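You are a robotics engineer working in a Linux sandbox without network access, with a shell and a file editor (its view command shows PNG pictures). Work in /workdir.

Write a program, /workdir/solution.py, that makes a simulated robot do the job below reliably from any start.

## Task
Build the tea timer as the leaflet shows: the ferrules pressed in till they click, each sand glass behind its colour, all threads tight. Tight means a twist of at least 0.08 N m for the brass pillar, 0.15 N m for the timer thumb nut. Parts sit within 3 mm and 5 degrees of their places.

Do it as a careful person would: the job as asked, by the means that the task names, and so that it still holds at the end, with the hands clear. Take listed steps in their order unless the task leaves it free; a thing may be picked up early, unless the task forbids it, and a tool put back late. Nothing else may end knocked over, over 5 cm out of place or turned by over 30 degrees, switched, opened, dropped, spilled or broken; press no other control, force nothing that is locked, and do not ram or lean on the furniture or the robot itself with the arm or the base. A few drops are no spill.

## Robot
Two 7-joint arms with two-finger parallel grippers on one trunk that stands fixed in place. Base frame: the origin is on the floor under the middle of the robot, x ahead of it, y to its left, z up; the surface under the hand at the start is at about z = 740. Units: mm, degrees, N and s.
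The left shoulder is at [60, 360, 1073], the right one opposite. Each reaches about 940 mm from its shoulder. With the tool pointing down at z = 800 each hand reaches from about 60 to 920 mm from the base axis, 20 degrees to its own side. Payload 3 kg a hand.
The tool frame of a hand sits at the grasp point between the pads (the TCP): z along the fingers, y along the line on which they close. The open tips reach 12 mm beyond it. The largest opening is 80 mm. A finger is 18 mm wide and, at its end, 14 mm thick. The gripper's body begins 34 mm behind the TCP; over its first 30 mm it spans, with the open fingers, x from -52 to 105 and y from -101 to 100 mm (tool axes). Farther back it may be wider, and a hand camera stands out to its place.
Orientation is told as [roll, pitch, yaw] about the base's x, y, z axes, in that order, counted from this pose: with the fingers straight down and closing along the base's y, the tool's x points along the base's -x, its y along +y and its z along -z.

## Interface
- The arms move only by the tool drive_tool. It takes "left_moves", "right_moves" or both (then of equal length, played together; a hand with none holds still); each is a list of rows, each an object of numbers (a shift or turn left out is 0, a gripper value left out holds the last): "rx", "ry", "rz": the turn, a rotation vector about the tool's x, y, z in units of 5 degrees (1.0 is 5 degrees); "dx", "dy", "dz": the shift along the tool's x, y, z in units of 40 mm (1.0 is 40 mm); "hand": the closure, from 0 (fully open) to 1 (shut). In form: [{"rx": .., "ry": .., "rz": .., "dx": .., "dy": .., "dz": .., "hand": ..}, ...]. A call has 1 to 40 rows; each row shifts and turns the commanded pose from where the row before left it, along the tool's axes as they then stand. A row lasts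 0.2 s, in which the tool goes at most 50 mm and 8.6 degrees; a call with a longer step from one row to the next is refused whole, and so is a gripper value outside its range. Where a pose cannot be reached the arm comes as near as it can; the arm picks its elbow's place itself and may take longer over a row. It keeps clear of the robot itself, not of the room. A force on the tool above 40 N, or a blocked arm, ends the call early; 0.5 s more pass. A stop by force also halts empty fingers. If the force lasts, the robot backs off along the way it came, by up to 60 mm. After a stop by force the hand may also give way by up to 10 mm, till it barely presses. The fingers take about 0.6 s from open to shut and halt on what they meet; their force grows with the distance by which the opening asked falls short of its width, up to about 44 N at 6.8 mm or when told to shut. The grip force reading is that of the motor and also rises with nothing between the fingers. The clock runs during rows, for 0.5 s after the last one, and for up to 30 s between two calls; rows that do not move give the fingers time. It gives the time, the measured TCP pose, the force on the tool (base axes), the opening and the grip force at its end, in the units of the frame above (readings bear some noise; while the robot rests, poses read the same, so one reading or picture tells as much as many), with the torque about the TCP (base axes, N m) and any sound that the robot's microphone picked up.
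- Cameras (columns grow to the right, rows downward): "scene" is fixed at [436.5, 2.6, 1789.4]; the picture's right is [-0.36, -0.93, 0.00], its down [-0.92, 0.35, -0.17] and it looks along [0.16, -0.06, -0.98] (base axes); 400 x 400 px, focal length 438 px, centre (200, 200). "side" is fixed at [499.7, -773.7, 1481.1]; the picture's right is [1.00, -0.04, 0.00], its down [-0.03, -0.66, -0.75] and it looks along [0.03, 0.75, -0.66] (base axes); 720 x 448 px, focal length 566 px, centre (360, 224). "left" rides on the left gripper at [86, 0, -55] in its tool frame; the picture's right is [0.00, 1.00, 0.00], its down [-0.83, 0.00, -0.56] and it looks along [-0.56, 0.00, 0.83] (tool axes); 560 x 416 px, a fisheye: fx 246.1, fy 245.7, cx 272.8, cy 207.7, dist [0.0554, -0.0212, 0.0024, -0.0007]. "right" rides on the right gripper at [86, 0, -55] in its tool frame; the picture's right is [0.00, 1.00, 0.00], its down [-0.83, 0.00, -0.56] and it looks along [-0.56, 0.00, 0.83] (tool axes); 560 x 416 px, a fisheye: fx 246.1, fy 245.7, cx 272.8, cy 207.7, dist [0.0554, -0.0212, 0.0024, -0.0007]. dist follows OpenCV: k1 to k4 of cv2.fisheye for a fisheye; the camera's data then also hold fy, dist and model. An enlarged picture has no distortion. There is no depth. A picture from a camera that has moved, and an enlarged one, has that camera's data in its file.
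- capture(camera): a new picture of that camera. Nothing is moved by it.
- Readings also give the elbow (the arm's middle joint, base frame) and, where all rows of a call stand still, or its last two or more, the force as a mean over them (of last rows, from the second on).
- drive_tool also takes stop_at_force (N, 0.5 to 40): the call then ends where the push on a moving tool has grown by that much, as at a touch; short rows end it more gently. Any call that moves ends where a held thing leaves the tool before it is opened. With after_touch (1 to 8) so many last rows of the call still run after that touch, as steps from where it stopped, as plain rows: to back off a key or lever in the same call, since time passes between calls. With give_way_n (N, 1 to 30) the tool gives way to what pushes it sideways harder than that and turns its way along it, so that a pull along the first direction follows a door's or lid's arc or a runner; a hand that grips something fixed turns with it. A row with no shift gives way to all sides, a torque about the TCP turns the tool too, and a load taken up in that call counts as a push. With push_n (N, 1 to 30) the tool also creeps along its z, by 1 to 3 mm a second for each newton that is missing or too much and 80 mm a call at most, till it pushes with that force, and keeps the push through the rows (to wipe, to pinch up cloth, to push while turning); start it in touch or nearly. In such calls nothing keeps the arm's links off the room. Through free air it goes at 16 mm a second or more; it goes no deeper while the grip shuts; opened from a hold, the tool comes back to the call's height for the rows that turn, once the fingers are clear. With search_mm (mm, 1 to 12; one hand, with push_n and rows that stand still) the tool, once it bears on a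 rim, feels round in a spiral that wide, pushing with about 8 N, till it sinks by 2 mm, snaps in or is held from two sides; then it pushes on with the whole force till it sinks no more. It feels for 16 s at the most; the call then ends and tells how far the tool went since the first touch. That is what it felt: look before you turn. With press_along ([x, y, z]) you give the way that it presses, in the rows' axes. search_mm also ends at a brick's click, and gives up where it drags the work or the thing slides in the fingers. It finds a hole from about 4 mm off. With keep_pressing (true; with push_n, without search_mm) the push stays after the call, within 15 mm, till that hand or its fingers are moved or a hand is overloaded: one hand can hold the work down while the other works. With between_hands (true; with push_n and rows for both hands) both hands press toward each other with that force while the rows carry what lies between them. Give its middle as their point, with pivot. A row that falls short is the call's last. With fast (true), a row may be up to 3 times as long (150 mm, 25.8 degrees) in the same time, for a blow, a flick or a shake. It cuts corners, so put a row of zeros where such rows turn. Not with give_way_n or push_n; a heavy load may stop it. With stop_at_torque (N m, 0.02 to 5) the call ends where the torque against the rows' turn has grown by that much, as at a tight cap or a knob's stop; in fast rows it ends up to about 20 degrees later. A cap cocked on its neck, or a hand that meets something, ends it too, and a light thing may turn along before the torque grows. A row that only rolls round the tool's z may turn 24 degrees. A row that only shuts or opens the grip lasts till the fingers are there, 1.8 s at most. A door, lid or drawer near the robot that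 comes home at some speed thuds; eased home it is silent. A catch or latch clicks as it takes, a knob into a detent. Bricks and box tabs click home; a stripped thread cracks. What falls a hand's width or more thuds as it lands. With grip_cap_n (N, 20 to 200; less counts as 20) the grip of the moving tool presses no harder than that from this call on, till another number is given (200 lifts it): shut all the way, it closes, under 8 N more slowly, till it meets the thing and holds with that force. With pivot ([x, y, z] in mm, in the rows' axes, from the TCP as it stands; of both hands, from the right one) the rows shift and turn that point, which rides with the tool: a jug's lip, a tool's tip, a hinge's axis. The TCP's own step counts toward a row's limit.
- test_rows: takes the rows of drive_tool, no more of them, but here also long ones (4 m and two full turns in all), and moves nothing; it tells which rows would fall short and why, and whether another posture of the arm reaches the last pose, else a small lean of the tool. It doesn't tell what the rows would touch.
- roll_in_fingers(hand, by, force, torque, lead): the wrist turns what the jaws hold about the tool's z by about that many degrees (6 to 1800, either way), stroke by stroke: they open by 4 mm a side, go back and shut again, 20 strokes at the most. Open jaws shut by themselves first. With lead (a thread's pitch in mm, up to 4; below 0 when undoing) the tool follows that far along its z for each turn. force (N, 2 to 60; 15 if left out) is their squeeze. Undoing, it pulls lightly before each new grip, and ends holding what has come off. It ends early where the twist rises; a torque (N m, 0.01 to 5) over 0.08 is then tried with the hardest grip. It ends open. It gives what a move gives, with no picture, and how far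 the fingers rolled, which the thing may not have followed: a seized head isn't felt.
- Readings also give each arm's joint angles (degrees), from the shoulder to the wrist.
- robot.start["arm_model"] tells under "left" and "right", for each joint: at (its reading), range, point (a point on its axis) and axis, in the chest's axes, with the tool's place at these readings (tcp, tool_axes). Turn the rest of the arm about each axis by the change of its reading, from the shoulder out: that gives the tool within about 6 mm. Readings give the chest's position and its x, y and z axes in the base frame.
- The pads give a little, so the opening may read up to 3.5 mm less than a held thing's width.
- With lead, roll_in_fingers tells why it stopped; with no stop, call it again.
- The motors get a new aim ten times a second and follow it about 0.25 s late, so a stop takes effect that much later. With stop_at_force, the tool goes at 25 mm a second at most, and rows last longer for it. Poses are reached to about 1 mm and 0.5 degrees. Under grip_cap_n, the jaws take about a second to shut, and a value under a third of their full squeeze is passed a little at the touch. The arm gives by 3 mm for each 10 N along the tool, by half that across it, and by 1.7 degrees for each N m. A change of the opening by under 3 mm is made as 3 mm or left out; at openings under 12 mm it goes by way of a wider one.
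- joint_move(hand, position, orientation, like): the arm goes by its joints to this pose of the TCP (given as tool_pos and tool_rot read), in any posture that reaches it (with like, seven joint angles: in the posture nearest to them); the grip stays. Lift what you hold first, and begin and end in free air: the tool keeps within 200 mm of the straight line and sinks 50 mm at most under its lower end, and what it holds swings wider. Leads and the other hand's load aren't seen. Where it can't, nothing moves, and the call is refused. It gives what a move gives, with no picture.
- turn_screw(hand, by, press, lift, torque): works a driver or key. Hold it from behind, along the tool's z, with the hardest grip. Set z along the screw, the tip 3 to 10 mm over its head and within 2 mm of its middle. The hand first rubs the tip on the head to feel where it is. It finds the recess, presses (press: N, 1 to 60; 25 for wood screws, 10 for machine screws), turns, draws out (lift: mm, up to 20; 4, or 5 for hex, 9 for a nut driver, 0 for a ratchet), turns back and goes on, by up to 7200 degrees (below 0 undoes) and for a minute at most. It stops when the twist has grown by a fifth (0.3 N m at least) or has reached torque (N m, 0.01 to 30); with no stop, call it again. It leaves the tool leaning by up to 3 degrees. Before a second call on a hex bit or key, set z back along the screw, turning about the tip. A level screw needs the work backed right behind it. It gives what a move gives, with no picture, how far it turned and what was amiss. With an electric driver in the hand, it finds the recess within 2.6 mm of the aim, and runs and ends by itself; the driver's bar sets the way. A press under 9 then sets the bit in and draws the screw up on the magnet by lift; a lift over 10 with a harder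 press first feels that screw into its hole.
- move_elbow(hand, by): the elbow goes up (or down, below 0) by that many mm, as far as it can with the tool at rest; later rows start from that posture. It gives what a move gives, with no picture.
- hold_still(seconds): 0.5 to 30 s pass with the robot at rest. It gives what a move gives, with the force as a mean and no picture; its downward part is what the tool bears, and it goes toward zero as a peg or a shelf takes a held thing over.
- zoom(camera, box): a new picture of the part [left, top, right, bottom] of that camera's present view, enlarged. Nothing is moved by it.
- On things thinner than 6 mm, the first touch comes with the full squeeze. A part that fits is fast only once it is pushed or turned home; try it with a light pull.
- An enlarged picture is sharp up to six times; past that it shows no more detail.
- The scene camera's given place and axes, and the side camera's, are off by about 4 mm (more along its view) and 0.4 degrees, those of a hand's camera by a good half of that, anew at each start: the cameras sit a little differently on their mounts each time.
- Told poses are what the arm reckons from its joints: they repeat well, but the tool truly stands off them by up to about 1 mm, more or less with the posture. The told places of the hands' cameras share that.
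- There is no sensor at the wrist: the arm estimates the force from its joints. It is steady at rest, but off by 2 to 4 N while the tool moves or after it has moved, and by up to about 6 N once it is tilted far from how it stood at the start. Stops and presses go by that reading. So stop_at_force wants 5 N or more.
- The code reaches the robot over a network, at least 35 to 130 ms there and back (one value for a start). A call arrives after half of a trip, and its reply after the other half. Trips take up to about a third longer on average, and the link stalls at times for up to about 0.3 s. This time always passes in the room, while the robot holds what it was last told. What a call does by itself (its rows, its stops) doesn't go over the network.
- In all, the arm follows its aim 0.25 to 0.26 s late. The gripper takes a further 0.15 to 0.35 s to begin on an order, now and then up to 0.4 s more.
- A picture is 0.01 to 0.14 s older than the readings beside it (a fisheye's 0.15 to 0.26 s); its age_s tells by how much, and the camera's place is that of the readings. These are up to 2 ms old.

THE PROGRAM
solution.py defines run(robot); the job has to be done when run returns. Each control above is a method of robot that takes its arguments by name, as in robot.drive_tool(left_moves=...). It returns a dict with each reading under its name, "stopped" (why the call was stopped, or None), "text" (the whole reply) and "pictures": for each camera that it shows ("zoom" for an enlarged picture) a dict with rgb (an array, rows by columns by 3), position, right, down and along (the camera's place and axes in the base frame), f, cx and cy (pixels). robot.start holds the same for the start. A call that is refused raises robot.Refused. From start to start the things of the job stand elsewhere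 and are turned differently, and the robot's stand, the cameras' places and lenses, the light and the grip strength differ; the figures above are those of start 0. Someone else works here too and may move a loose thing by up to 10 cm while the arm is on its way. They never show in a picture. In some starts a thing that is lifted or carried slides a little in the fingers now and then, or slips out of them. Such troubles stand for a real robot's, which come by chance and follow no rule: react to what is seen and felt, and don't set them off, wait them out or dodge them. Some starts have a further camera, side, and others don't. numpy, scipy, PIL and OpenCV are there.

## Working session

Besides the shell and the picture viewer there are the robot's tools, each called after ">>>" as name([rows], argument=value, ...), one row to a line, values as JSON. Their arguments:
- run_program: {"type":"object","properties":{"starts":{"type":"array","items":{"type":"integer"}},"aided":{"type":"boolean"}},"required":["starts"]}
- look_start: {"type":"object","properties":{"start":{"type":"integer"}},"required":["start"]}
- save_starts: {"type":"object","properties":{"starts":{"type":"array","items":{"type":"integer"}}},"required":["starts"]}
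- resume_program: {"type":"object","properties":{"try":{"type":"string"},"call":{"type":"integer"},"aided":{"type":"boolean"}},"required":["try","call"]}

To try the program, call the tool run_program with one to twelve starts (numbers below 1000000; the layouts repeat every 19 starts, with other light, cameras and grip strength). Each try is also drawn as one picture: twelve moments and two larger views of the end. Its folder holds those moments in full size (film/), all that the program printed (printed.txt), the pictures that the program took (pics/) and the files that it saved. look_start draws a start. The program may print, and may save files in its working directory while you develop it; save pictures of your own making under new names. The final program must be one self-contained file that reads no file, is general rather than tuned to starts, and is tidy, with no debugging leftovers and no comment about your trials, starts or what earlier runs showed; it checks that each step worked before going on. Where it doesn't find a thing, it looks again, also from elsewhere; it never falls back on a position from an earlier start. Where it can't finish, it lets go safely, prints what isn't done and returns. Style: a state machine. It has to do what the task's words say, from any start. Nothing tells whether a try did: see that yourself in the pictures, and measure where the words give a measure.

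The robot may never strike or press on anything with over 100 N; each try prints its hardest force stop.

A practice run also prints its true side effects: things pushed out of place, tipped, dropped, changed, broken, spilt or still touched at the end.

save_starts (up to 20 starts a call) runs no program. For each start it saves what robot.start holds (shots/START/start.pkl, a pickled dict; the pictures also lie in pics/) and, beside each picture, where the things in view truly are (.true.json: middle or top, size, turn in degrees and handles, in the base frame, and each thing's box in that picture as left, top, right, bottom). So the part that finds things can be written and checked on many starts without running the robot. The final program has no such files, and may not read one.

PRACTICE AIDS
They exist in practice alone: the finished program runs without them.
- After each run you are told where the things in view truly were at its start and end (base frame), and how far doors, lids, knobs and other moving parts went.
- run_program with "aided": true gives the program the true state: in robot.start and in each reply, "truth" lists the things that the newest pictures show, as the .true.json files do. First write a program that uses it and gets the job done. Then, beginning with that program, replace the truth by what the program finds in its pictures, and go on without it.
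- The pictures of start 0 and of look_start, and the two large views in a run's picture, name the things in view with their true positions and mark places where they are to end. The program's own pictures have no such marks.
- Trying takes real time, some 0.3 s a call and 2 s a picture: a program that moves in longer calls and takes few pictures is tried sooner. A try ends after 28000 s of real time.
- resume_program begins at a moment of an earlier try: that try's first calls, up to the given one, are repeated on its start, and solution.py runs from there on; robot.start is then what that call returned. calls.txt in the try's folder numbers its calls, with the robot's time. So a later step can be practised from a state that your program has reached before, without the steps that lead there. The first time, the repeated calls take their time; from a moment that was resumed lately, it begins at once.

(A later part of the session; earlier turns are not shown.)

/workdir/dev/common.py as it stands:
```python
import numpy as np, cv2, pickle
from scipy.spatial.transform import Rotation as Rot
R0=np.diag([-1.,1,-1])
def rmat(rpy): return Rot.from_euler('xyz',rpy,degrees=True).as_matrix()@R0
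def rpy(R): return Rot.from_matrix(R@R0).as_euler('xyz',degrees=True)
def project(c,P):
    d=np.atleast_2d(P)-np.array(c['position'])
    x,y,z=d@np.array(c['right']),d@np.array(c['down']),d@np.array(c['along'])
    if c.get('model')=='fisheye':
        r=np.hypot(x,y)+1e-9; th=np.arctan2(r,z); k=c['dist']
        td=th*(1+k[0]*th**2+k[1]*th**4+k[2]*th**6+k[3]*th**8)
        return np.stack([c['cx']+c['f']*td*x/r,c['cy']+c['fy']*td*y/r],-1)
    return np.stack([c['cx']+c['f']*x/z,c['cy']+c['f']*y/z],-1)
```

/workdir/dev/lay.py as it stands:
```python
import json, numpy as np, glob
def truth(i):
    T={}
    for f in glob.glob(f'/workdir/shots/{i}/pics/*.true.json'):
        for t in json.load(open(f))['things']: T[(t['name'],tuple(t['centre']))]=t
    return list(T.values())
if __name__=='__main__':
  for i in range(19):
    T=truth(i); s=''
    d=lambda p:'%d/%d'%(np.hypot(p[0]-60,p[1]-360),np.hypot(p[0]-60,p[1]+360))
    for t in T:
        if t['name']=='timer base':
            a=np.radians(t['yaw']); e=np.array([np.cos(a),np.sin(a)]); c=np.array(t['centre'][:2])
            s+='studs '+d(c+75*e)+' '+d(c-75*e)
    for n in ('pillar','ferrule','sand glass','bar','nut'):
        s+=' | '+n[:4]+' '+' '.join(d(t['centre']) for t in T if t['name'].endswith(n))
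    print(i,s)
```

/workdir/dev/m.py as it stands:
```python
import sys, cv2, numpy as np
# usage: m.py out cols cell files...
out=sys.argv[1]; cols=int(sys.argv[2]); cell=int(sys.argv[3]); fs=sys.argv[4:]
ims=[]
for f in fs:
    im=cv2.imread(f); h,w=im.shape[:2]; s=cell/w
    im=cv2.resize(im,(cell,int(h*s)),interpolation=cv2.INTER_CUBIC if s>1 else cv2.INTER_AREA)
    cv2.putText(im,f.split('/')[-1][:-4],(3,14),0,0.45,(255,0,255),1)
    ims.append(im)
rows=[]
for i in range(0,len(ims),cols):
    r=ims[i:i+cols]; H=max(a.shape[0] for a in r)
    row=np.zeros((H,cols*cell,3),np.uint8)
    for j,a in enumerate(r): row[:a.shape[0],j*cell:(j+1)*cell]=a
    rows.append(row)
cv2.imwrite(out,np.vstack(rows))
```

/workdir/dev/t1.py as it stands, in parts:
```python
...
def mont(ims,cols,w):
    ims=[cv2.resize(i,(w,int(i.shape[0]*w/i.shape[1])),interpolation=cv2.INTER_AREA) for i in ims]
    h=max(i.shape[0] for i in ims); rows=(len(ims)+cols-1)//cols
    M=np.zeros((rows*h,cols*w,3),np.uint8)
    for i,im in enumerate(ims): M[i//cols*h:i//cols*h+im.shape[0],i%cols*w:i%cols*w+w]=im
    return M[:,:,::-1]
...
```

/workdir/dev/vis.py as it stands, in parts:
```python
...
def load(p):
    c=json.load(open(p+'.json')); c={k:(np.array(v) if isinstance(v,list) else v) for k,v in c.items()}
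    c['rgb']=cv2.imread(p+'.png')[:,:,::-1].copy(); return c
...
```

>>> run_program(starts=[17,5], aided=true)

```text
start 17: the program ran to its end; ended at 32 s after 23 calls; force stops 0; side effects: none; picture: runs/012_start17/film.png
truly, at the start (base frame, mm): timer base middle [770.0, -50.0, 756.0], turned -172.0 degrees; green sand glass middle [819.0, 131.0, 791.0], turned -114.0 degrees; yellow sand glass middle [796.0, 81.0, 791.0], turned -114.0 degrees; red sand glass middle [842.0, 181.0, 791.0], turned -114.0 degrees; walnut bar middle [552.0, -196.0, 747.0], turned 16.0 degrees; brass pillar middle [826.0, -222.0, 804.0], turned -114.0 degrees; timer thumb nut middle [701.0, 80.0, 748.0], turned 162.0 degrees; brass pillar middle [794.0, -295.0, 804.0], turned -114.0 degrees; timer thumb nut middle [548.0, -61.0, 748.0], turned 10.0 degrees; brass ferrule middle [564.0, 105.0, 749.0], turned -88.0 degrees; brass ferrule middle [662.0, 186.0, 749.0], turned -97.0 degrees; brass ferrule middle [585.0, 275.0, 749.0], turned -117.0 degrees; pillar board middle [810.0, -258.0, 750.0], turned -114.0 degrees; glass holder middle [819.0, 131.0, 752.0], turned -114.0 degrees
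truly, at the end (base frame, mm): timer base middle [697.0, -41.0, 756.0], turned -137.0 degrees; green sand glass middle [819.0, 131.0, 791.0], turned -114.0 degrees; yellow sand glass middle [796.0, 81.0, 791.0], turned -114.0 degrees; red sand glass middle [842.0, 181.0, 791.0], turned -114.0 degrees; walnut bar middle [552.0, -196.0, 747.0], turned 16.0 degrees; brass pillar middle [826.0, -222.0, 804.0], turned -114.0 degrees; timer thumb nut middle [701.0, 80.0, 748.0], turned 162.0 degrees; brass pillar middle [794.0, -295.0, 804.0], turned -114.0 degrees; timer thumb nut middle [548.0, -61.0, 748.0], turned 10.0 degrees; brass ferrule middle [564.0, 105.0, 749.0], turned -88.0 degrees; brass ferrule middle [662.0, 186.0, 749.0], turned -97.0 degrees; brass ferrule middle [585.0, 275.0, 749.0], turned -117.0 degrees
   T timer base [770.0, -50.0, 756.0] -172.0 0 [740.0, 772.0] {}
8.9 r above: p[770.4 -57.2 899.9] o[ 0.1 -0.2 98. ] F[ 0.2 -0.5 -0.4] Tz -0.05 gap 60.1 gf 0.1  
10.2 r near: p[770.  -57.1 790.1] o[ 0.2 -0.2 97.9] F[ 0.8  0.1 -0.6] Tz -0.01 gap 60.1 gf 0.0  
11.0 r still: p[770.  -57.1 790. ] o[ 0.2 -0.2 97.9] F[1.  0.3 0.1] Tz 0.0 gap 60.1 gf 0.1  
13.0 r down: p[770.5 -56.8 766.8] o[ 0.2 -0.1 97.9] F[ 0.1 -1.8  0.5] Tz -0.03 gap 60.1 gf 0.2 row's line, as far along as the tool got 
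13.8 r up1: p[770.4 -56.9 768. ] o[-0.3  0.1 97.9] F[ 0.4 -2.  -0.5] Tz -0.06 gap 60.1 gf 0.0  
15.5 r shut: p[770.  -56.3 767.9] o[-0.2  0.1 98. ] F[ 3.6  1.  -1.4] Tz -0.07 gap 52.3 gf 35.6  
16.6 r still: p[769.5 -56.6 767.9] o[-0.2  0.1 98. ] F[ 0.4  0.2 -1. ] Tz -0.04 gap 52.3 gf 36.1  
18.8 r lift: p[770.5 -55.2 797.1] o[-0.1  0.2 98. ] F[-0.3  0.2 -8.9] Tz -0.08 gap 52.3 gf 36.1  
20.0 r still: p[770.5 -55.3 797.8] o[-0.2  0.2 98. ] F[ 0.   0.4 -8.9] Tz -0.09 gap 52.3 gf 35.9  
   T timer base [770.0, -50.0, 786.0] -172.0 0 [770.0, 802.0] {}
22.2 r move: p[700.4 -45.7 797.1] o[  0.    0.1 132.8] F[ 0.4  0.9 -8.4] Tz 0.11 gap 52.3 gf 35.9  
   T timer base [696.0, -41.0, 785.0] -137.0 0 [769.0, 802.0] {}
24.2 r set: p[700.7 -45.2 767.7] o[ -0.1   0.1 133.3] F[-1.5 -0.7 -2.7] Tz 0.26 gap 52.3 gf 35.7  
25.4 r open: p[701.5 -44.8 767. ] o[ -0.2   0.1 133.3] F[1.2 0.8 3.3] Tz 0.23 gap 59.8 gf 0.1  
27.7 r up: p[699.9 -45.9 899.1] o[ -0.1   0.1 133.3] F[ 0.7 -0.5 -0.7] Tz 0.22 gap 60.3 gf 0.1  
   T timer base [697.0, -41.0, 756.0] -137.0 0 [740.0, 772.0] {}

start 5: the program ran to its end; ended at 25 s after 19 calls; force stops 1, the hardest at 40 N; side effects: none; picture: runs/012_start5/film.png
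truly, at the start (base frame, mm): timer base middle [729.0, -53.0, 756.0], turned -176.0 degrees; green sand glass middle [835.0, 159.0, 791.0], turned -67.0 degrees; yellow sand glass middle [856.0, 108.0, 791.0], turned -67.0 degrees; red sand glass middle [814.0, 210.0, 791.0], turned -67.0 degrees; walnut bar middle [505.0, -193.0, 747.0], turned 2.0 degrees; brass pillar middle [728.0, -207.0, 804.0], turned -51.0 degrees; timer thumb nut middle [583.0, -67.0, 748.0], turned -97.0 degrees; brass pillar middle [779.0, -269.0, 804.0], turned -51.0 degrees; timer thumb nut middle [543.0, -23.0, 748.0], turned 167.0 degrees; brass ferrule middle [644.0, 40.0, 749.0], turned -113.0 degrees; brass ferrule middle [609.0, 105.0, 749.0], turned -87.0 degrees; brass ferrule middle [551.0, 248.0, 749.0], turned 74.0 degrees; pillar board middle [754.0, -238.0, 750.0], turned -51.0 degrees; glass holder middle [835.0, 159.0, 752.0], turned -67.0 degrees; leaflet middle [955.0, -191.0, 873.0], turned -88.0 degrees
truly, at the end (base frame, mm): timer base middle [727.0, -44.0, 756.0], turned -176.0 degrees; green sand glass middle [835.0, 159.0, 791.0], turned -67.0 degrees; yellow sand glass middle [856.0, 108.0, 791.0], turned -67.0 degrees; red sand glass middle [814.0, 210.0, 791.0], turned -67.0 degrees; walnut bar middle [505.0, -193.0, 747.0], turned 2.0 degrees; brass pillar middle [728.0, -207.0, 804.0], turned -51.0 degrees; timer thumb nut middle [583.0, -67.0, 748.0], turned -97.0 degrees; brass pillar middle [779.0, -269.0, 804.0], turned -51.0 degrees; timer thumb nut middle [543.0, -23.0, 748.0], turned 167.0 degrees; brass ferrule middle [644.0, 40.0, 749.0], turned -113.0 degrees; brass ferrule middle [609.0, 105.0, 749.0], turned -87.0 degrees; brass ferrule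 middle [551.0, 248.0, 749.0], turned 74.0 degrees
   T timer base [729.0, -53.0, 756.0] -176.0 0 [740.0, 772.0] {}
8.1 r above: p[729.3 -59.7 899.8] o[-0.   0.2 93.9] F[-0.5  0.2 -0.9] Tz 0.13 gap 60.1 gf 0.1  
9.2 r near: p[729.8 -58.9 790.8] o[-0.1  0.1 93.9] F[0.  0.2 0.1] Tz 0.06 gap 60.1 gf 0.0  
10.0 r still: p[729.1 -59.4 790. ] o[-0.   0.2 93.9] F[ 0.3  0.4 -0.5] Tz 0.1 gap 60.1 gf 0.0  
12.1 r down: p[729.1 -59.6 766.9] o[ 0.   0.1 93.9] F[ 1.1 -0.6  0.8] Tz 0.04 gap 60.1 gf 0.0 row's line, as far along as the tool got 
12.8 r up1: p[729.  -59.5 768. ] o[-0.   0.2 93.9] F[ 1.  -0.7 -0.1] Tz 0.04 gap 60.1 gf 0.0  
14.3 r shut: p[729.1 -59.1 768.1] o[-0.   0.2 93.9] F[ 1.2 -0.2  0.1] Tz 0.14 gap 52.1 gf 40.2  
15.5 r still: p[729.1 -59.1 768.1] o[ 0.   0.1 93.9] F[ 2.5 -0.1  0.7] Tz 0.21 gap 52.1 gf 39.8  
16.6 r move: p[726.8 -49.2 767.2] o[ 0.1  0.1 93.8] F[-2.4  1.5  0.9] Tz 0.08 gap 52.3 gf 40.0 e commanded pose is now the measured one 
   T timer base [727.0, -44.0, 756.0] -176.0 0 [740.0, 772.0] {}
18.2 r open: p[728.1 -51.4 767.4] o[-0.   0.1 93.7] F[ 0.6  0.7 -0.1] Tz -0.08 gap 60.3 gf 0.1  
20.5 r up: p[721.    4.2 900.2] o[ 0.1  0.2 93.6] F[ 0.6 -0.5 -1.7] Tz 0.04 gap 60.3 gf 0.0  
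   T timer base [727.0, -44.0, 756.0] -176.0 0 [740.0, 772.0] {}
```

View /workdir/runs/012_start17/film.png

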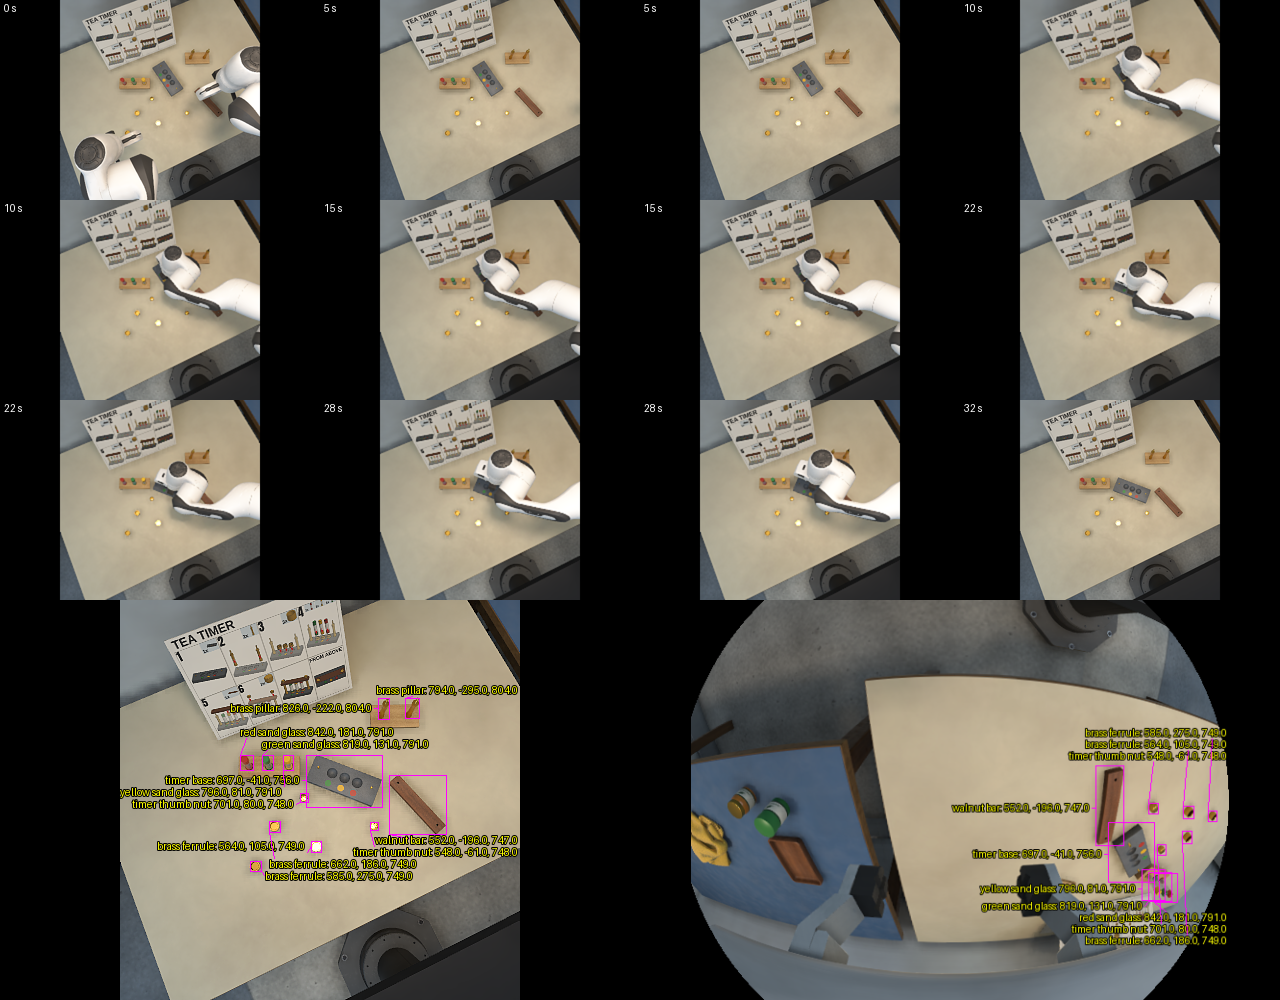

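```bash
cd /workdir; cat runs/012_start5/calls.txt | cut -c1-400 | tail -9
```

```text
11 15.5 s drive_tool
12 15.5 s capture
13 16.6 s drive_tool
14 16.7 s capture
15 18.2 s drive_tool
16 19.1 s drive_tool
17 20.5 s drive_tool
18 20.5 s capture
19 24.6 s drive_tool
```

```bash
cd /workdir/dev; cat > s1.py <<'E'
import pickle, numpy as np, cv2
from common import *
from lay import truth
np.set_printoptions(precision=2,suppress=True,linewidth=160)
def feats(rgb):
    l=np.log(rgb.astype(np.float32)+10); return np.stack([l[...,1],l[...,1]-l[...,2],l[...,0]-l[...,1]],-1)
def samp(c,F,P):
    u=project(c,P); h,w=F.shape[:2]
    ok=(u[:,0]>5)&(u[:,0]<w-5)&(u[:,1]>5)&(u[:,1]<255)&(np.hypot(u[:,0]-c['cx'],u[:,1]-c['cy'])<260)
    if ok.mean()<.3: return None
    u=u[ok].astype(int); return np.median(F[u[:,1],u[:,0]],0)
S={}
tabs=[]
for i in range(38):
    st=pickle.load(open(f'/workdir/shots/{i}/start.pkl','rb')); T=truth(i)
    for side in('left','right'):
        c=st['pictures'][side]; F=feats(c['rgb'])
        g=np.mgrid[400:800:10,-400:400:10].reshape(2,-1).T; tab=samp(c,F,np.c_[g,np.full(len(g),740)])
        tabs.append(tab)
        def add(n,t,loc,z):
            a=np.radians(t['yaw']); R=np.array([[np.cos(a),-np.sin(a)],[np.sin(a),np.cos(a)]])
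            P=np.c_[np.array(loc,float)@R.T+t['centre'][:2],np.broadcast_to(z,len(loc))]
            v=samp(c,F,P)
            if v is not None: S.setdefault(n,[]).append(v-tab)
        disc=lambda r,o=(0,0):[(o[0]+x,o[1]+y) for x in np.linspace(-r,r,5) for y in np.linspace(-r,r,5)]
        for t in T:
            n=t['name']
            if n=='timer base':
                add('slate',t,disc(10,(70,-20))+disc(10,(-70,-20)),762)
                for k,u in(('gdot',-37),('ydot',0),('rdot',37)): add(k,t,disc(3,(u,-25)),762)
            elif 'glass' in n and 'sand' in n: add(n,t,disc(4),828)
            elif n=='walnut bar': add(n,t,disc(10,(40,0))+disc(10,(-40,0)),755)
            elif n=='brass pillar': add(n,t,[(0,0)]*25,np.linspace(780,830,25))
            elif 'nut' in n or 'ferrule' in n: add(n,t,disc(6),750)
            elif n=='pillar board': add(n,t,disc(10),750)
            elif n=='glass holder': add(n,t,disc(5,(27,18))+disc(5,(-27,-18)),764)
print('table',np.percentile(tabs,[0,10,50,90,100],axis=0).T)
for k,v in S.items():
    p=np.percentile(v,[1,10,50,90,99],axis=0).T
    print(f'{k:18s}{len(v):4d} L',p[0],'Y',p[1],'R',p[2])
E
python s1.py
```

```text
table [[4.79 5.   5.15 5.3  5.58]
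 [0.   0.12 0.16 0.19 0.22]
 [0.   0.04 0.08 0.11 0.16]]
slate               76 L [-0.59 -0.54 -0.47 -0.38 -0.2 ] Y [-0.17 -0.17 -0.16 -0.14 -0.1 ] R [-0.09 -0.08 -0.07 -0.06 -0.04]
gdot                65 L [-0.45 -0.33 -0.24 -0.11  0.  ] Y [0.11 0.2  0.34 0.4  0.41] R [-0.68 -0.66 -0.59 -0.41 -0.27]
ydot                70 L [-0.2  -0.09 -0.03  0.07  0.17] Y [0.31 0.42 0.76 0.93 0.98] R [0.05 0.12 0.17 0.19 0.2 ]
rdot                71 L [-0.98 -0.96 -0.85 -0.62 -0.19] Y [-0.12 -0.07 -0.01  0.02  0.06] R [0.31 0.5  0.78 0.87 0.9 ]
green sand glass    49 L [-0.7  -0.63 -0.45 -0.26 -0.2 ] Y [0.33 0.35 0.39 0.43 0.45] R [-0.75 -0.7  -0.6  -0.53 -0.44]
yellow sand glass   48 L [-0.46 -0.39 -0.18  0.01  0.07] Y [0.65 0.84 0.93 0.99 1.01] R [0.07 0.15 0.18 0.23 0.24]
red sand glass      45 L [-1.28 -1.21 -1.04 -0.89 -0.82] Y [-0.05 -0.03  0.02  0.1   0.12] R [0.69 0.74 0.81 0.89 0.89]
walnut bar          61 L [-1.06 -0.99 -0.78 -0.65 -0.45] Y [0.04 0.07 0.13 0.17 0.21] R [0.21 0.22 0.28 0.32 0.33]
brass pillar       101 L [-0.8  -0.69 -0.53 -0.43 -0.36] Y [0.41 0.57 0.74 0.85 0.91] R [0.16 0.22 0.26 0.31 0.34]
timer thumb nut    133 L [-0.68 -0.51 -0.32  0.    0.17] Y [0.3  0.48 0.57 0.64 0.74] R [0.01 0.11 0.15 0.19 0.21]
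brass ferrule      212 L [-1.58 -0.99 -0.51  0.16  0.45] Y [0.01 0.53 0.69 0.79 1.1 ] R [-0.08  0.04  0.21  0.26  0.39]
glass holder        63 L [-0.31 -0.25 -0.21 -0.14 -0.03] Y [0.06 0.15 0.2  0.23 0.24] R [0.04 0.12 0.15 0.17 0.18]
pillar board        65 L [-0.56 -0.47 -0.24 -0.18 -0.08] Y [0.11 0.18 0.23 0.27 0.54] R [0.08 0.15 0.17 0.19 0.22]
```

```bash
mkdir -p /workdir/src; cd /workdir/src; cat > a_head.py <<'E'
"""Builds the tea timer: pillars, ferrules, sand glasses, bar and thumb nuts.

All lengths are in mm, angles in degrees, and places in the robot's base frame.
"""
import itertools
import math
from dataclasses import dataclass, field

import cv2
import numpy as np
from scipy.optimize import least_squares
from scipy.spatial.transform import Rotation

UP = np.array([0.0, 0.0, 1.0])
TOOL_DOWN = np.diag([-1.0, 1.0, -1.0])
TABLE = 740.0
WORK_AREA = np.array([[260.0, -560.0], [940.0, 560.0]])


def unit(v):
    return v / np.linalg.norm(v, axis=-1, keepdims=True)


def at_height(p, z):
    return np.array([p[0], p[1], z], float)


def apart(a, b):
    """Level distance between two points."""
    return math.hypot(a[0] - b[0], a[1] - b[1])


def wrap(angle, period=360.0):
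    return (angle + period / 2) % period - period / 2


def turn(vector):
    """Rotation matrix of a rotation vector in degrees."""
    return Rotation.from_rotvec(vector, degrees=True).as_matrix()


def turn_vector(matrix):
    return Rotation.from_matrix(matrix).as_rotvec(degrees=True)


def about_z(angle):
    return turn(np.multiply.outer(angle, UP))


def heading(v):
    return math.degrees(math.atan2(v[1], v[0]))


def grid(*axes):
    return np.stack(np.meshgrid(*axes, indexing="ij"), -1).reshape(-1, len(axes))
E
cat > b_vision.py <<'E'


# ---------------------------------------------------------------- pictures

def ramp(x, low, high):
    return np.clip((x - low) / (high - low), 0.0, 1.0)


# How much a pixel looks like a material, from its log lightness, yellowness
# and redness against the table's.
MATERIALS = {
    "brass": lambda l, y, r: ramp(y, 0.15, 0.5) * ramp(r, -0.3, -0.1),
    "yellow": lambda l, y, r: ramp(y, 0.1, 0.5) * ramp(r, -0.3, -0.1),
    "green": lambda l, y, r: ramp(-r, 0.08, 0.35),
    "red": lambda l, y, r: ramp(r - 0.5 * np.maximum(y, 0), 0.15, 0.45),
    "walnut": lambda l, y, r: ramp(r, 0.05, 0.2) * ramp(-y, -0.5, -0.3) * ramp(-l, 0.1, 0.4),
    "slate": lambda l, y, r: ramp(-y, 0.02, 0.12) * ramp(-l, 0.05, 0.3),
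}


class View:
    """A picture and its camera. `hand` is (TCP, tool axes, opening) for a hand camera."""

    def __init__(self, picture, white=None, hand=None, mount=None):
        self.picture, self.hand, self.maps = picture, hand, {}
        self.f = np.array([picture["f"], picture.get("fy", picture["f"])], float)
        self.centre = np.array([picture["cx"], picture["cy"]], float)
        self.dist = picture["dist"] if picture.get("model") == "fisheye" else None
        self.set_mount(mount)
        rgb = cv2.GaussianBlur(picture["rgb"].astype(np.float32), (0, 0), 0.7)
        red, green, blue = np.moveaxis(np.log(rgb + 10), -1, 0)
        self.tones = np.stack([green, green - blue, red - green], -1)
        self.white = self.table_tone() if white is None else white

    def set_mount(self, mount):
        """Corrects the camera's place by a shift and a turn in the tool's axes."""
        self.eye = np.array(self.picture["position"], float)
        self.axes = np.array([self.picture[k] for k in ("right", "down", "along")], float)
        if mount is not None:
            tool = self.hand[1]
            self.eye = self.eye + tool @ mount[:3]
            self.axes = self.axes @ turn(tool @ mount[3:]).T

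    def project(self, points):
        local = (points - self.eye) @ self.axes.T
        across, depth = local[..., :2], local[..., 2:]
        if self.dist is None:
            return self.centre + self.f * across / np.maximum(depth, 1e-3)
        radius = np.linalg.norm(across, axis=-1, keepdims=True) + 1e-9
        angle = np.arctan2(radius, depth)
        bent = angle * np.polyval([*self.dist[::-1], 1.0], angle ** 2)
        return self.centre + self.f * across * bent / radius

    def pixels(self, points):
        """Row and column of each point, and whether the picture can show it."""
        u = self.project(points)
        height, width = self.tones.shape[:2]
        shown = (u >= 0).all(-1) & (u[..., 0] < width) & (u[..., 1] < height)
        if self.dist is not None:
            shown &= np.linalg.norm((u - self.centre) / self.f, axis=-1) < 1.1
        if self.hand is not None:
            tcp, tool, gap = self.hand
            eye, local = (self.eye - tcp) @ tool, (points - tcp) @ tool
            share = (eye[0] - 9) / np.maximum(eye[0] - local[..., 0], 1e-3)
            y = np.abs(eye[1] + share * (local[..., 1] - eye[1]))
            z = eye[2] + share * (local[..., 2] - eye[2])
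            finger = (z < 14) & (y > 0.42 * gap - 1) & (y < gap / 2 + 32)
            shown &= (share > 1) | ~(finger | (z < -28))
        u = np.clip(u, 0, [width - 1, height - 1]).astype(int)
        return u[..., 1], u[..., 0], shown

    def table_tone(self):
        spots = grid(np.arange(350, 820, 10.0), np.arange(-450, 450, 10.0), [TABLE])
        row, column, shown = self.pixels(spots)
        return np.median(self.tones[row[shown], column[shown]], axis=0)

    def sample(self, material, points):
        if material not in self.maps:
            self.maps[material] = MATERIALS[material](*np.moveaxis(self.tones - self.white, -1, 0))
        row, column, shown = self.pixels(points)
        return self.maps[material][row, column], shown


# ---------------------------------------------------------------- shapes

@dataclass
class Solid:
    """An upright cylinder (size = radius) or box (size = half sides) in a thing's frame."""
    material: str
    size: object
    low: float
    high: float
    at: tuple = (0.0, 0.0)
    edges: str = "low high sides"

    def outline(self, eye):
        """Points of the silhouette from each eye, their outward directions, and which count."""
        eye = eye - [*self.at, 0.0]
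        if np.isscalar(self.size):
            normal = about_z(np.arange(0, 360, 15.0))[:, :, 0]
            ring = self.size * normal
        else:
            steps = np.linspace(-0.85, 0.85, 6)
            ring = np.array([p for s in (1, -1) for t in steps for p in ((s, t, 0), (t, s, 0))])
            normal = np.trunc(ring)
            ring = ring * [*self.size, 0.0]
        faces_eye = eye @ normal.T > (ring * normal).sum(1)
        points, outward, counts = [], [], []
        for name, z, sign in (("low", self.low, -1), ("high", self.high, 1)):
            if name in self.edges:
                points.append(np.broadcast_to(ring + z * UP, faces_eye.shape + (3,)))
                sight = unit(points[-1] - eye[:, None])
                across = unit(np.cross(sight, np.cross(UP, normal)))
                side = np.sign((across * (normal + sign * UP)).sum(-1, keepdims=True))
                outward.append(across * side)
                counts.append(faces_eye != (sign * (eye[:, 2:] - z) > 0))
        if np.isscalar(self.size) and self.high > self.low and "sides" in self.edges:
            distance = np.hypot(eye[:, 0], eye[:, 1])
            spread = np.arccos(np.minimum(self.size / distance, 1.0))
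            heights = np.linspace(self.low, self.high, 2 + min(int(self.high - self.low) // 4, 8))
            for sign in (1, -1):
                angle = np.arctan2(eye[:, 1], eye[:, 0]) + sign * spread
                radial = np.stack([np.cos(angle), np.sin(angle), 0 * angle], -1)[:, None]
                points.append(self.size * radial + heights[:, None] * UP)
                outward.append(np.broadcast_to(radial, points[-1].shape))
                counts.append(np.broadcast_to((distance > self.size)[:, None], points[-1].shape[:2]))
        return (np.concatenate(points, 1) + [*self.at, 0.0], np.concatenate(outward, 1),
                np.concatenate(counts, 1))


def contrast(views, solids, places, axes, margins):
    """For each pose, how well the solids' outlines part their material from the rest (0 to 1)."""
    axes = np.broadcast_to(axes, (len(places), 3, 3))
    total, seen, due = np.zeros((3, len(places)))
    for view in views:
        eye = np.einsum("nij,ni->nj", axes, view.eye - places)
        weight = (np.linalg.norm(eye, axis=1) / view.f[0]) ** -2.0
        most = 0
        for solid in solids:
            points, outward, counts = solid.outline(eye)
            points = points @ axes.transpose(0, 2, 1) + places[:, None]
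            outward = outward @ axes.transpose(0, 2, 1)
            for margin in margins:
                inner, shown = view.sample(solid.material, points - margin * outward)
                outer, also = view.sample(solid.material, points + margin * outward)
                used = counts & shown & also
                total += weight * ((inner - outer) * used).sum(1)
                seen += weight * used.sum(1)
                most = most + counts.sum(1)
        due = np.maximum(due, weight * most)
    return total / np.maximum(seen, 0.6 * due)


def refine(views, solids, place, axes, shifts, turns=(), span=4.0, finest=0.15):
    """Slides (along `shifts`) and turns (about `turns`, degrees per mm) a pose to its best fit."""
    moves = grid(*[np.linspace(-1, 1, 5)] * (len(shifts) + len(turns)))
    while True:
        places = place + span * moves[:, :len(shifts)] @ np.array(shifts, float)
        turned = np.broadcast_to(axes, (len(moves), 3, 3))
        if len(turns):
            turned = turn(span * moves[:, len(shifts):] @ np.array(turns, float)) @ axes
        margin = min(max(span, 0.6), 5.0)
        scores = contrast(views, solids, places, turned, (margin / 3, margin))
        best = np.argmax(scores - 1e-4 * np.abs(moves).sum(1))
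        place, axes = places[best], turned[best]
        if span <= finest:
            return place, axes, contrast(views, solids, place[None], axes, (max(1.0, 2 * finest),))[0]
        span *= 0.6


LEVEL = np.eye(3)[:2]
E
cat > ../dev/v1.py <<'E'
import sys,pickle,time
exec(open('/workdir/src/a_head.py').read()); exec(open('/workdir/src/b_vision.py').read())
np.set_printoptions(precision=2,suppress=True,linewidth=160)
def draw(view,solids,place,axes,im=None):
    im=view.picture['rgb'].copy() if im is None else im
    for s in solids:
        P,o,c=s.outline(((view.eye-place)@axes)[None]); P=P[0][c[0]]@axes.T+place
        _,_,sh=view.pixels(P)
        for u,k in zip(view.project(P),sh): cv2.circle(im,(int(u[0]),int(u[1])),2,(255,0,255) if k else (0,255,255),-1)
    return im
DOTS=[Solid(c,9,22,22,(u,-25)) for c,u in(('green',-37),('yellow',0),('red',37))]
M={'ferrule':[Solid('brass',13.5,0,18)],'nut':[Solid('brass',10.7,5,16.5)],
 'pillar':[Solid('brass',9,0,12,edges='low sides'),Solid('brass',7,15,70,edges='sides'),Solid('brass',9,74,82),Solid('brass',3,92,107.5,edges='high sides')],
 'bar':[Solid('walnut',(95,18),0,15)]}
for c in('red','green','yellow'): M[c]=[Solid(c,10,68,90)]
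def loadrun(s):
    D=pickle.load(open(f'/workdir/runs/010_start{s}/data.pkl','rb')); W={}
    for p in D['pics']:
        hand=(p['p'],p['R'],p['gap']) if p['side'] else None
        p['view']=View(p['pic'],W.get(p['side']),hand); W.setdefault(p['side'],p['view'].white)
    return D
def calibrate(views,place,axes):
    obs=[]
    for v in views:
        pl,ax,sc=refine([v],DOTS,place,axes,LEVEL,[UP],span=5,finest=.5)
        for d in DOTS:
            q,_,s=refine([v],[d],pl,ax,LEVEL,span=1,finest=.05)
            loc=np.array([*d.at,d.high]); 
            if s>.3: obs.append((v,loc,v.project(q+ax@loc),s))
    def res(x):
        r=[]
        for v in views: v.set_mount(x[:6])
        for v,loc,u,s in obs:
            P=place+[x[6],x[7],0]+about_z(x[8])@axes@loc
            r+=list((v.project(P)-u)*np.linalg.norm(P-v.eye)/v.f/.3)
        return np.r_[r,x[:3]/2.5,x[3:6]/.25]
    o=least_squares(res,np.zeros(9),loss='soft_l1'); r=res(o.x)
    return o.x,np.sqrt(np.mean(r[:-6]**2))*.3,len(obs),min(o[3] for o in obs)
if __name__=='__main__':
  from t1 import mont
  ims=[]
  for s in(0,3,7,9):
    D=loadrun(s); b=[t for t in D['truth'] if t['name']=='timer base'][0]
    for side in('left','right'):
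        vs=[p['view'] for p in D['pics'] if p['tag']=='calib' and p['side']==side]
        t=time.time(); x,rms,n,smin=calibrate(vs,at_height(b['centre'],740),about_z(b['yaw']))
        print(s,side,x,'rms %.2f'%rms,n,'%.2f'%smin,'%.1fs'%(time.time()-t))
        for p in D['pics']:
            if p['side']==side and p['info']:
                v=p['view']; v.set_mount(x[:6]); t=p['info']; k=p['tag'] if p['tag']!='glass' else t['name'].split()[0]
                z={'pillar':750,'glass':746}.get(p['tag'],740); p0=at_height(t['centre'],z)
                pl,ax,sc=refine([v],M[k],p0+[2,-2,0],about_z(t['yaw']),LEVEL,[UP*.6] if k=='bar' else [])
                extra=''
                if k in('nut','ferrule'): extra='rival %.2f'%refine([v],M['nut' if k=='ferrule' else 'ferrule'],p0,np.eye(3),LEVEL)[2]
                print('    ',k,(pl-p0)[:2],'%.1f %.2f'%(wrap(heading(ax[:,0])-t['yaw']),sc),extra)
                if s in(0,7): ims.append(draw(v,M[k],pl,ax))
  cv2.imwrite('/workdir/view/a.png',mont(ims,6,260))
E
cd ../dev; time python v1.py
```

```text
0 left [ 1.22  1.98 -0.5  -0.12 -0.08 -0.02  0.65 -1.45 -0.17] rms 0.19 18 0.76 0.6s
     green [ 1.78 -0.58] 0.0 0.66 
     yellow [2.39 0.16] 0.0 0.68 
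     red [ 1.46 -1.75] 0.0 0.70 
     ferrule [ 1.04 -1.37] 0.0 0.74 rival 0.45
     ferrule [ 0.93 -1.2 ] 0.0 0.74 rival 0.43
     ferrule [ 0.24 -0.97] 0.0 0.77 rival 0.40
0 right [-1.1  -0.09  2.13  0.15  0.46  0.   -0.16 -1.25  0.15] rms 0.14 18 0.53 0.6s
     bar [ 0.86 -0.03] -0.1 0.50 
     pillar [-0.55 -0.63] 0.0 0.80 
     nut [ 0.13 -0.96] 0.0 0.92 rival 0.30
     pillar [ 0.02 -1.44] 0.0 0.80 
     nut [-0.52 -0.95] 0.0 0.82 rival 0.30
3 left [-2.54 -0.07 -0.1   0.07 -0.12  0.01  0.77  0.73 -0.46] rms 0.10 18 0.78 0.5s
     green [1.25 1.45] 0.0 0.71 
     yellow [1.83 0.85] 0.0 0.72 
     red [2.26 0.29] 0.0 0.72 
     ferrule [0.18 0.66] 0.0 0.73 rival 0.43
     ferrule [0.63 0.52] 0.0 0.71 rival 0.41
     ferrule [1.12 1.03] 0.0 0.81 rival 0.43
3 right [ 1.1  -0.3  -0.6   0.2   0.13  0.01  1.44  0.2  -0.48] rms 0.14 18 0.58 0.5s
     bar [1.47 0.42] -0.2 0.75 
     pillar [0.81 0.47] 0.0 0.80 
     nut [-0.38 -0.17] 0.0 0.85 rival 0.35
     pillar [-0.05 -0.24] 0.0 0.80 
     nut [ 0.48 -0.44] 0.0 0.86 rival 0.31
7 left [ 0.48 -3.32  0.08 -0.15  0.08  0.03  0.6   0.03  0.29] rms 0.13 16 0.53 0.5s
     green [-1.96 -0.72] 0.0 0.40 
     yellow [ 0.79 -0.46] 0.0 0.44 
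     red [-1.52  1.34] 0.0 0.29 
     pillar [-0.18 -0.16] 0.0 0.68 
     nut [-0.14 -0.57] 0.0 0.52 rival 0.25
     nut [-0.72 -0.29] 0.0 0.73 rival 0.22
     ferrule [ 0.71 -0.64] 0.0 0.77 rival 0.41
     ferrule [ 0.04 -0.55] 0.0 0.72 rival 0.42
     ferrule [-0.46 -0.87] 0.0 0.33 rival 0.42
7 right [-2.14 -2.7   3.   -0.15  0.2   0.03  0.53 -0.13  0.28] rms 0.17 18 0.46 0.5s
     bar [-0.98  1.18] -0.3 0.50 
     pillar [0.21 0.34] 0.0 0.80 
9 left [-0.04 -0.81  1.24  0.08 -0.27  0.01  0.09  0.48 -0.07] rms 0.16 18 0.90 0.5s
     green [2.5  0.39] 0.0 0.69 
     yellow [2.06 0.8 ] 0.0 0.72 
     red [1.63 1.82] 0.0 0.71 
     ferrule [-0.16  1.2 ] 0.0 0.76 rival 0.42
     ferrule [0.39 0.65] 0.0 0.78 rival 0.45
     ferrule [0.96 0.39] 0.0 0.77 rival 0.43
9 right [-2.11  0.06  3.92 -0.04  0.16 -0.    0.25 -0.02  0.09] rms 0.21 18 0.44 0.7s
     bar [-1.3  -1.76] 0.4 0.48 
     pillar [0.61 0.15] 0.0 0.80 
     nut [-0.17 -0.33] 0.0 0.83 rival 0.26
     pillar [-0.1  -0.06] 0.0 0.80 
     nut [-0.03  0.55] 0.0 0.88 rival 0.27
real	0m6.887s
user	0m6.394s
sys	0m0.511s
```

View /workdir/view/a.png

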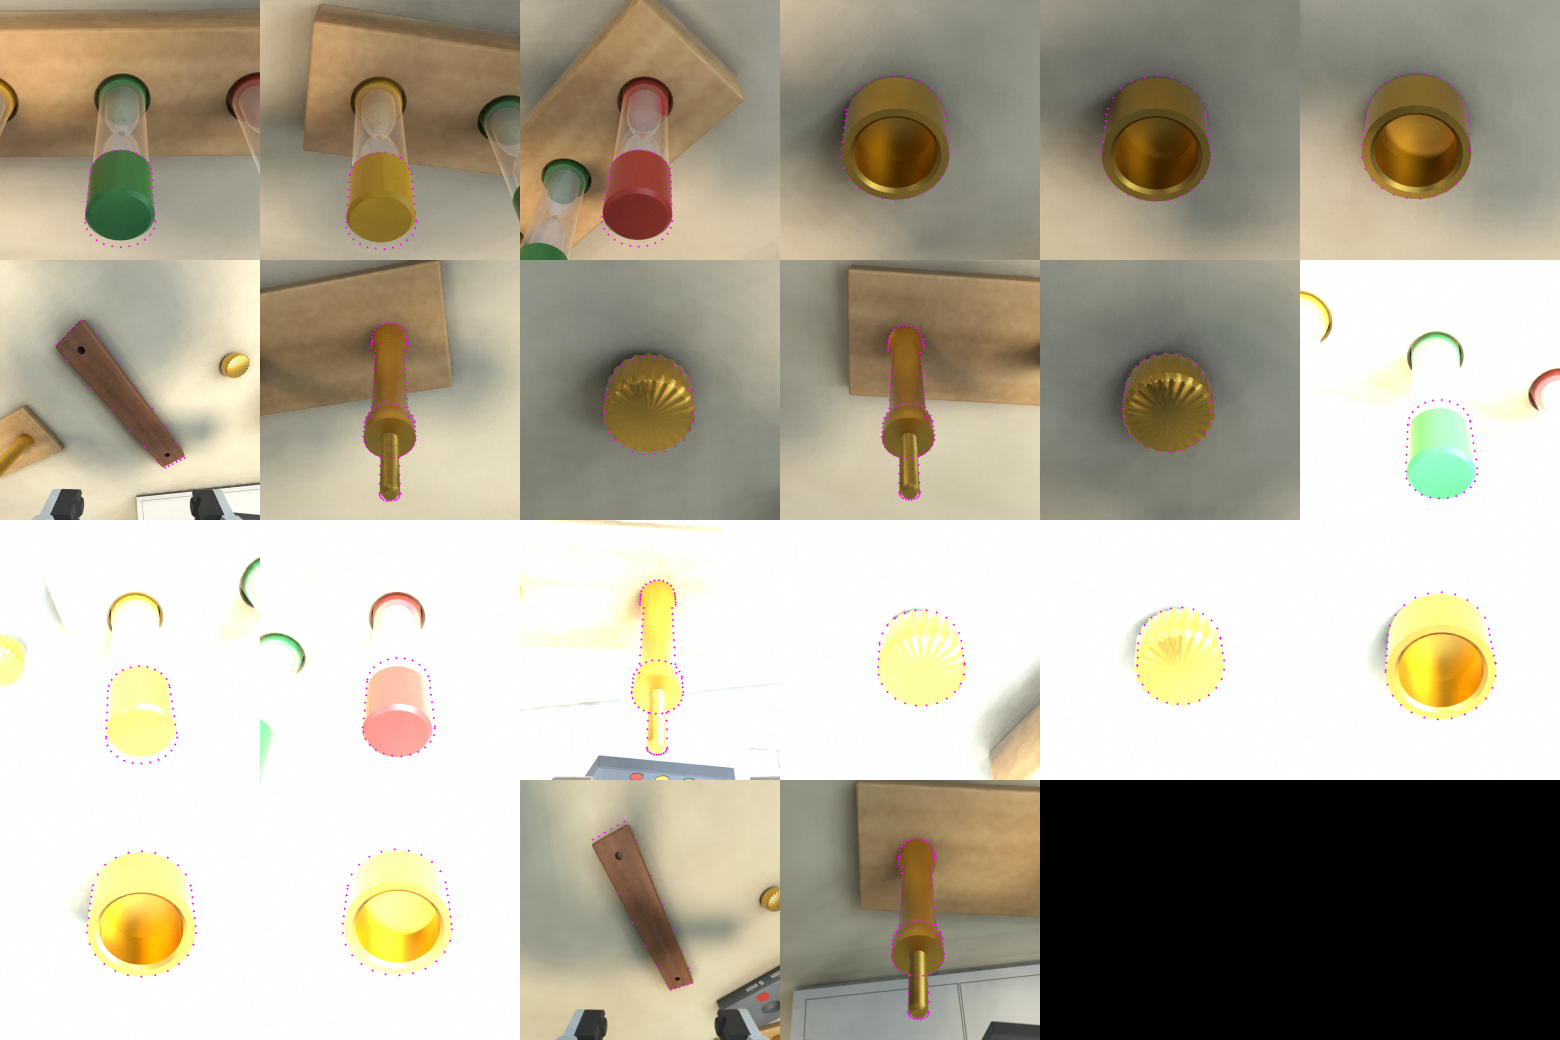

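```bash
cd /workdir/dev; cat > v2.py <<'E'
from v1 import *
from scipy.optimize import minimize
S={}
for s in(0,3,9,7):
    D=loadrun(s); b=[t for t in D['truth'] if t['name']=='timer base'][0]
    for side in('left','right'):
        if (s,side)==(7,'left'): continue
        vs=[p['view'] for p in D['pics'] if p['tag']=='calib' and p['side']==side]
        x,rms,n,smin=calibrate(vs,at_height(b['centre'],740),about_z(b['yaw']))
        for p in D['pics']:
            if p['side']==side and p['info']:
                v=p['view']; v.set_mount(x[:6]); t=p['info']; k=p['tag'] if p['tag']!='glass' else t['name'].split()[0]
                z={'pillar':750,'glass':746}.get(p['tag'],740); p0=at_height(t['centre'],z)
                S.setdefault(p['tag'],[]).append((v,k,p0,about_z(t['yaw'])))
# signed edge offset per outline sample, relative to fitted pose
def offsets(v,sol,pl,ax,W=3):
    P,o,c=sol.outline(((v.eye-pl)@ax)[None]); P=P[0]@ax.T+pl; o=o[0]@ax.T
    ts=np.arange(-W,W,.05); val,sh=v.sample(sol.material,P[:,None]+ts[:,None]*o[:,None])
    g=cv2.GaussianBlur(val.astype(np.float32),(0,0),3,sigmaY=.01); d=-np.diff(g,axis=1)
    r=ts[d.argmax(1)]+.025; r[~c[0]|~sh.all(1)|(d.max(1)<.01)]=np.nan
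    return r
import warnings; warnings.simplefilter('ignore')
def rep(tag,mk,turns=()):
    out={}; E=[]
    for v,k,p0,ax in S[tag]:
        m=mk(k); pl,a,sc=refine([v],m,p0,ax,LEVEL,turns,finest=.05)
        d=unit((pl-v.eye)[:2]); E.append([(pl-p0)[:2]@d,sc])
        for i,sol in enumerate(m):
            r=offsets(v,sol,pl,a)
            if np.isscalar(sol.size):
                ang=np.radians(np.arange(0,360,15)); al=np.abs(np.c_[np.cos(ang),np.sin(ang)]@(a.T@np.r_[d,0])[:2])>.8; j=0
                for nme in('low','high'):
                    if nme in sol.edges: out.setdefault((i,nme),[]).append(np.nanmedian(r[j:j+24][al])); j+=24
                if 'sides' in sol.edges: out.setdefault((i,'sides'),[]).append(np.nanmean(r[j:]))
            else:
                idx=np.arange(24)
                for j,nme in((0,'low'),(24,'high')):
                    out.setdefault((nme,'end'),[]).append(np.nanmedian(r[j:j+24][idx%2==0])); out.setdefault((nme,'side'),[]).append(np.nanmedian(r[j:j+24][idx%2==1]))
    print(tag,'along-view err, score',np.mean(E,0),np.std(E,0))
    for k,v in out.items(): print('    ',k,'%.2f +- %.2f'%(np.nanmean(v),np.nanstd(v)))
rep('glass',lambda k:[Solid(k,9.8,70,88.5)])
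rep('ferrule',lambda k:[Solid('brass',13.4,0.7,17.5)])
rep('nut',lambda k:[Solid('brass',10.7,5,16.5)])
rep('pillar',lambda k:[Solid('brass',9,0.5,12,edges='low'),Solid('brass',7,20,60,edges='sides'),Solid('brass',9,76,82,edges='high sides'),Solid('brass',2.9,92,107,edges='high sides')])
rep('bar',lambda k:[Solid('walnut',(95,18),1,14)],[UP*.6])
E
python v2.py
```

```text
glass along-view err, score [0.69 0.98] [0.26 0.02]
     (0, 'low') 0.14 +- 0.05
     (0, 'high') 0.19 +- 0.07
     (0, 'sides') -0.01 +- 0.04
ferrule along-view err, score [0.98 0.78] [0.55 0.03]
     (0, 'low') 0.09 +- 0.02
     (0, 'high') 0.02 +- 0.02
     (0, 'sides') -0.83 +- 0.11
nut along-view err, score [-0.09  0.86] [0.24 0.03]
     (0, 'low') -0.19 +- 0.22
     (0, 'high') -0.22 +- 0.32
     (0, 'sides') -0.04 +- 0.07
pillar along-view err, score [-0.07  0.87] [0.52 0.01]
     (0, 'low') -0.02 +- 0.08
     (1, 'sides') -0.47 +- 0.06
     (2, 'high') 0.09 +- 0.16
     (2, 'sides') -0.49 +- 0.05
     (3, 'high') 0.06 +- 0.05
     (3, 'sides') -0.09 +- 0.03
bar along-view err, score [0.56 0.7 ] [0.61 0.17]
     ('low', 'end') nan +- nan
     ('low', 'side') -1.44 +- 0.75
     ('high', 'end') -0.46 +- 0.09
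     ('high', 'side') -0.10 +- 0.07
```

```bash
cd /workdir; ls runs/00[5-9]*/pics | head -150 | tr '\n' ' '
```

```text
runs/005_start15/pics: 000_left.json 000_left.png 000_right.json 000_right.png 000_scene.json 000_scene.png 000_side.json 000_side.png 013_right.json 013_right.png 019_left.json 019_left.png 020_zoom.json 020_zoom.png 021_right.json 021_right.png 022_zoom.json 022_zoom.png 025_left.json 025_left.png 026_zoom.json 026_zoom.png 029_left.json 029_left.png 030_zoom.json 030_zoom.png 033_left.json 033_left.png 034_zoom.json 034_zoom.png 037_left.json 037_left.png 038_zoom.json 038_zoom.png 041_left.json 041_left.png 042_zoom.json 042_zoom.png  runs/006_start15/pics: 000_left.json 000_left.png 000_right.json 000_right.png 000_scene.json 000_scene.png 000_side.json 000_side.png 047_right.json 047_right.png 048_right.json 048_right.png  runs/007_start15/pics: 000_left.json 000_left.png 000_right.json 000_right.png 000_scene.json 000_scene.png 000_side.json 000_side.png 003_scene.json 003_scene.png 027_scene.json 027_scene.png 048_scene.json 048_scene.png 051_scene.json 051_scene.png 062_right.json 062_right.png 063_zoom.json 063_zoom.png 065_right.json 065_right.png 066_zoom.json 066_zoom.png 070_right.json 070_right.png 071_zoom.json 071_zoom.png 083_right.json 083_right.png 084_zoom.json 084_zoom.png 087_scene.json 087_scene.png 101_right.json 101_right.png 102_zoom.json 102_zoom.png 104_right.json 104_right.png 105_zoom.json 105_zoom.png 109_right.json 109_right.png 110_zoom.json 110_zoom.png 122_right.json 122_right.png 123_zoom.json 123_zoom.png 126_scene.json 126_scene.png 136_right.json 136_right.png 137_zoom.json 137_zoom.png 139_right.json 139_right.png 140_zoom.json 140_zoom.png 145_right.json 145_right.png 146_zoom.json 146_zoom.png 157_right.json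 157_right.png 158_zoom.json 158_zoom.png  runs/008_start15/pics: 178_right.json 178_right.png 179_zoom.json 179_zoom.png 193_right.json 193_right.png 194_zoom.json 194_zoom.png 209_right.json 209_right.png 210_zoom.json 210_zoom.png 220_left.json 220_left.png  runs/009_start15/pics: 220_left.json 220_left.png 221_zoom.json 221_zoom.png 224_right.json 224_right.png 225_zoom.json 225_zoom.png 226_right.json 
```

```bash
cd /workdir; ls runs/009_start15/pics/*.png | tr '\n' ' '; python dev/m.py view/a.png 5 310 runs/007_start15/pics/{062_right,063_zoom,065_right,066_zoom,070_right,071_zoom,157_right}.png runs/009_start15/pics/*_right.png runs/009_start15/pics/*_left.png
```

```text
runs/009_start15/pics/220_left.png runs/009_start15/pics/221_zoom.png runs/009_start15/pics/224_right.png runs/009_start15/pics/225_zoom.png runs/009_start15/pics/226_right.png runs/009_start15/pics/227_zoom.png runs/009_start15/pics/228_left.png runs/009_start15/pics/229_zoom.png runs/009_start15/pics/231_left.png runs/009_start15/pics/232_zoom.png runs/009_start15/pics/235_left.png runs/009_start15/pics/236_zoom.png runs/009_start15/pics/247_left.png runs/009_start15/pics/248_zoom.png runs/009_start15/pics/250_left.png runs/009_start15/pics/251_zoom.png runs/009_start15/pics/255_left.png runs/009_start15/pics/256_zoom.png runs/009_start15/pics/260_left.png runs/009_start15/pics/261_zoom.png runs/009_start15/pics/262_scene.png 
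```

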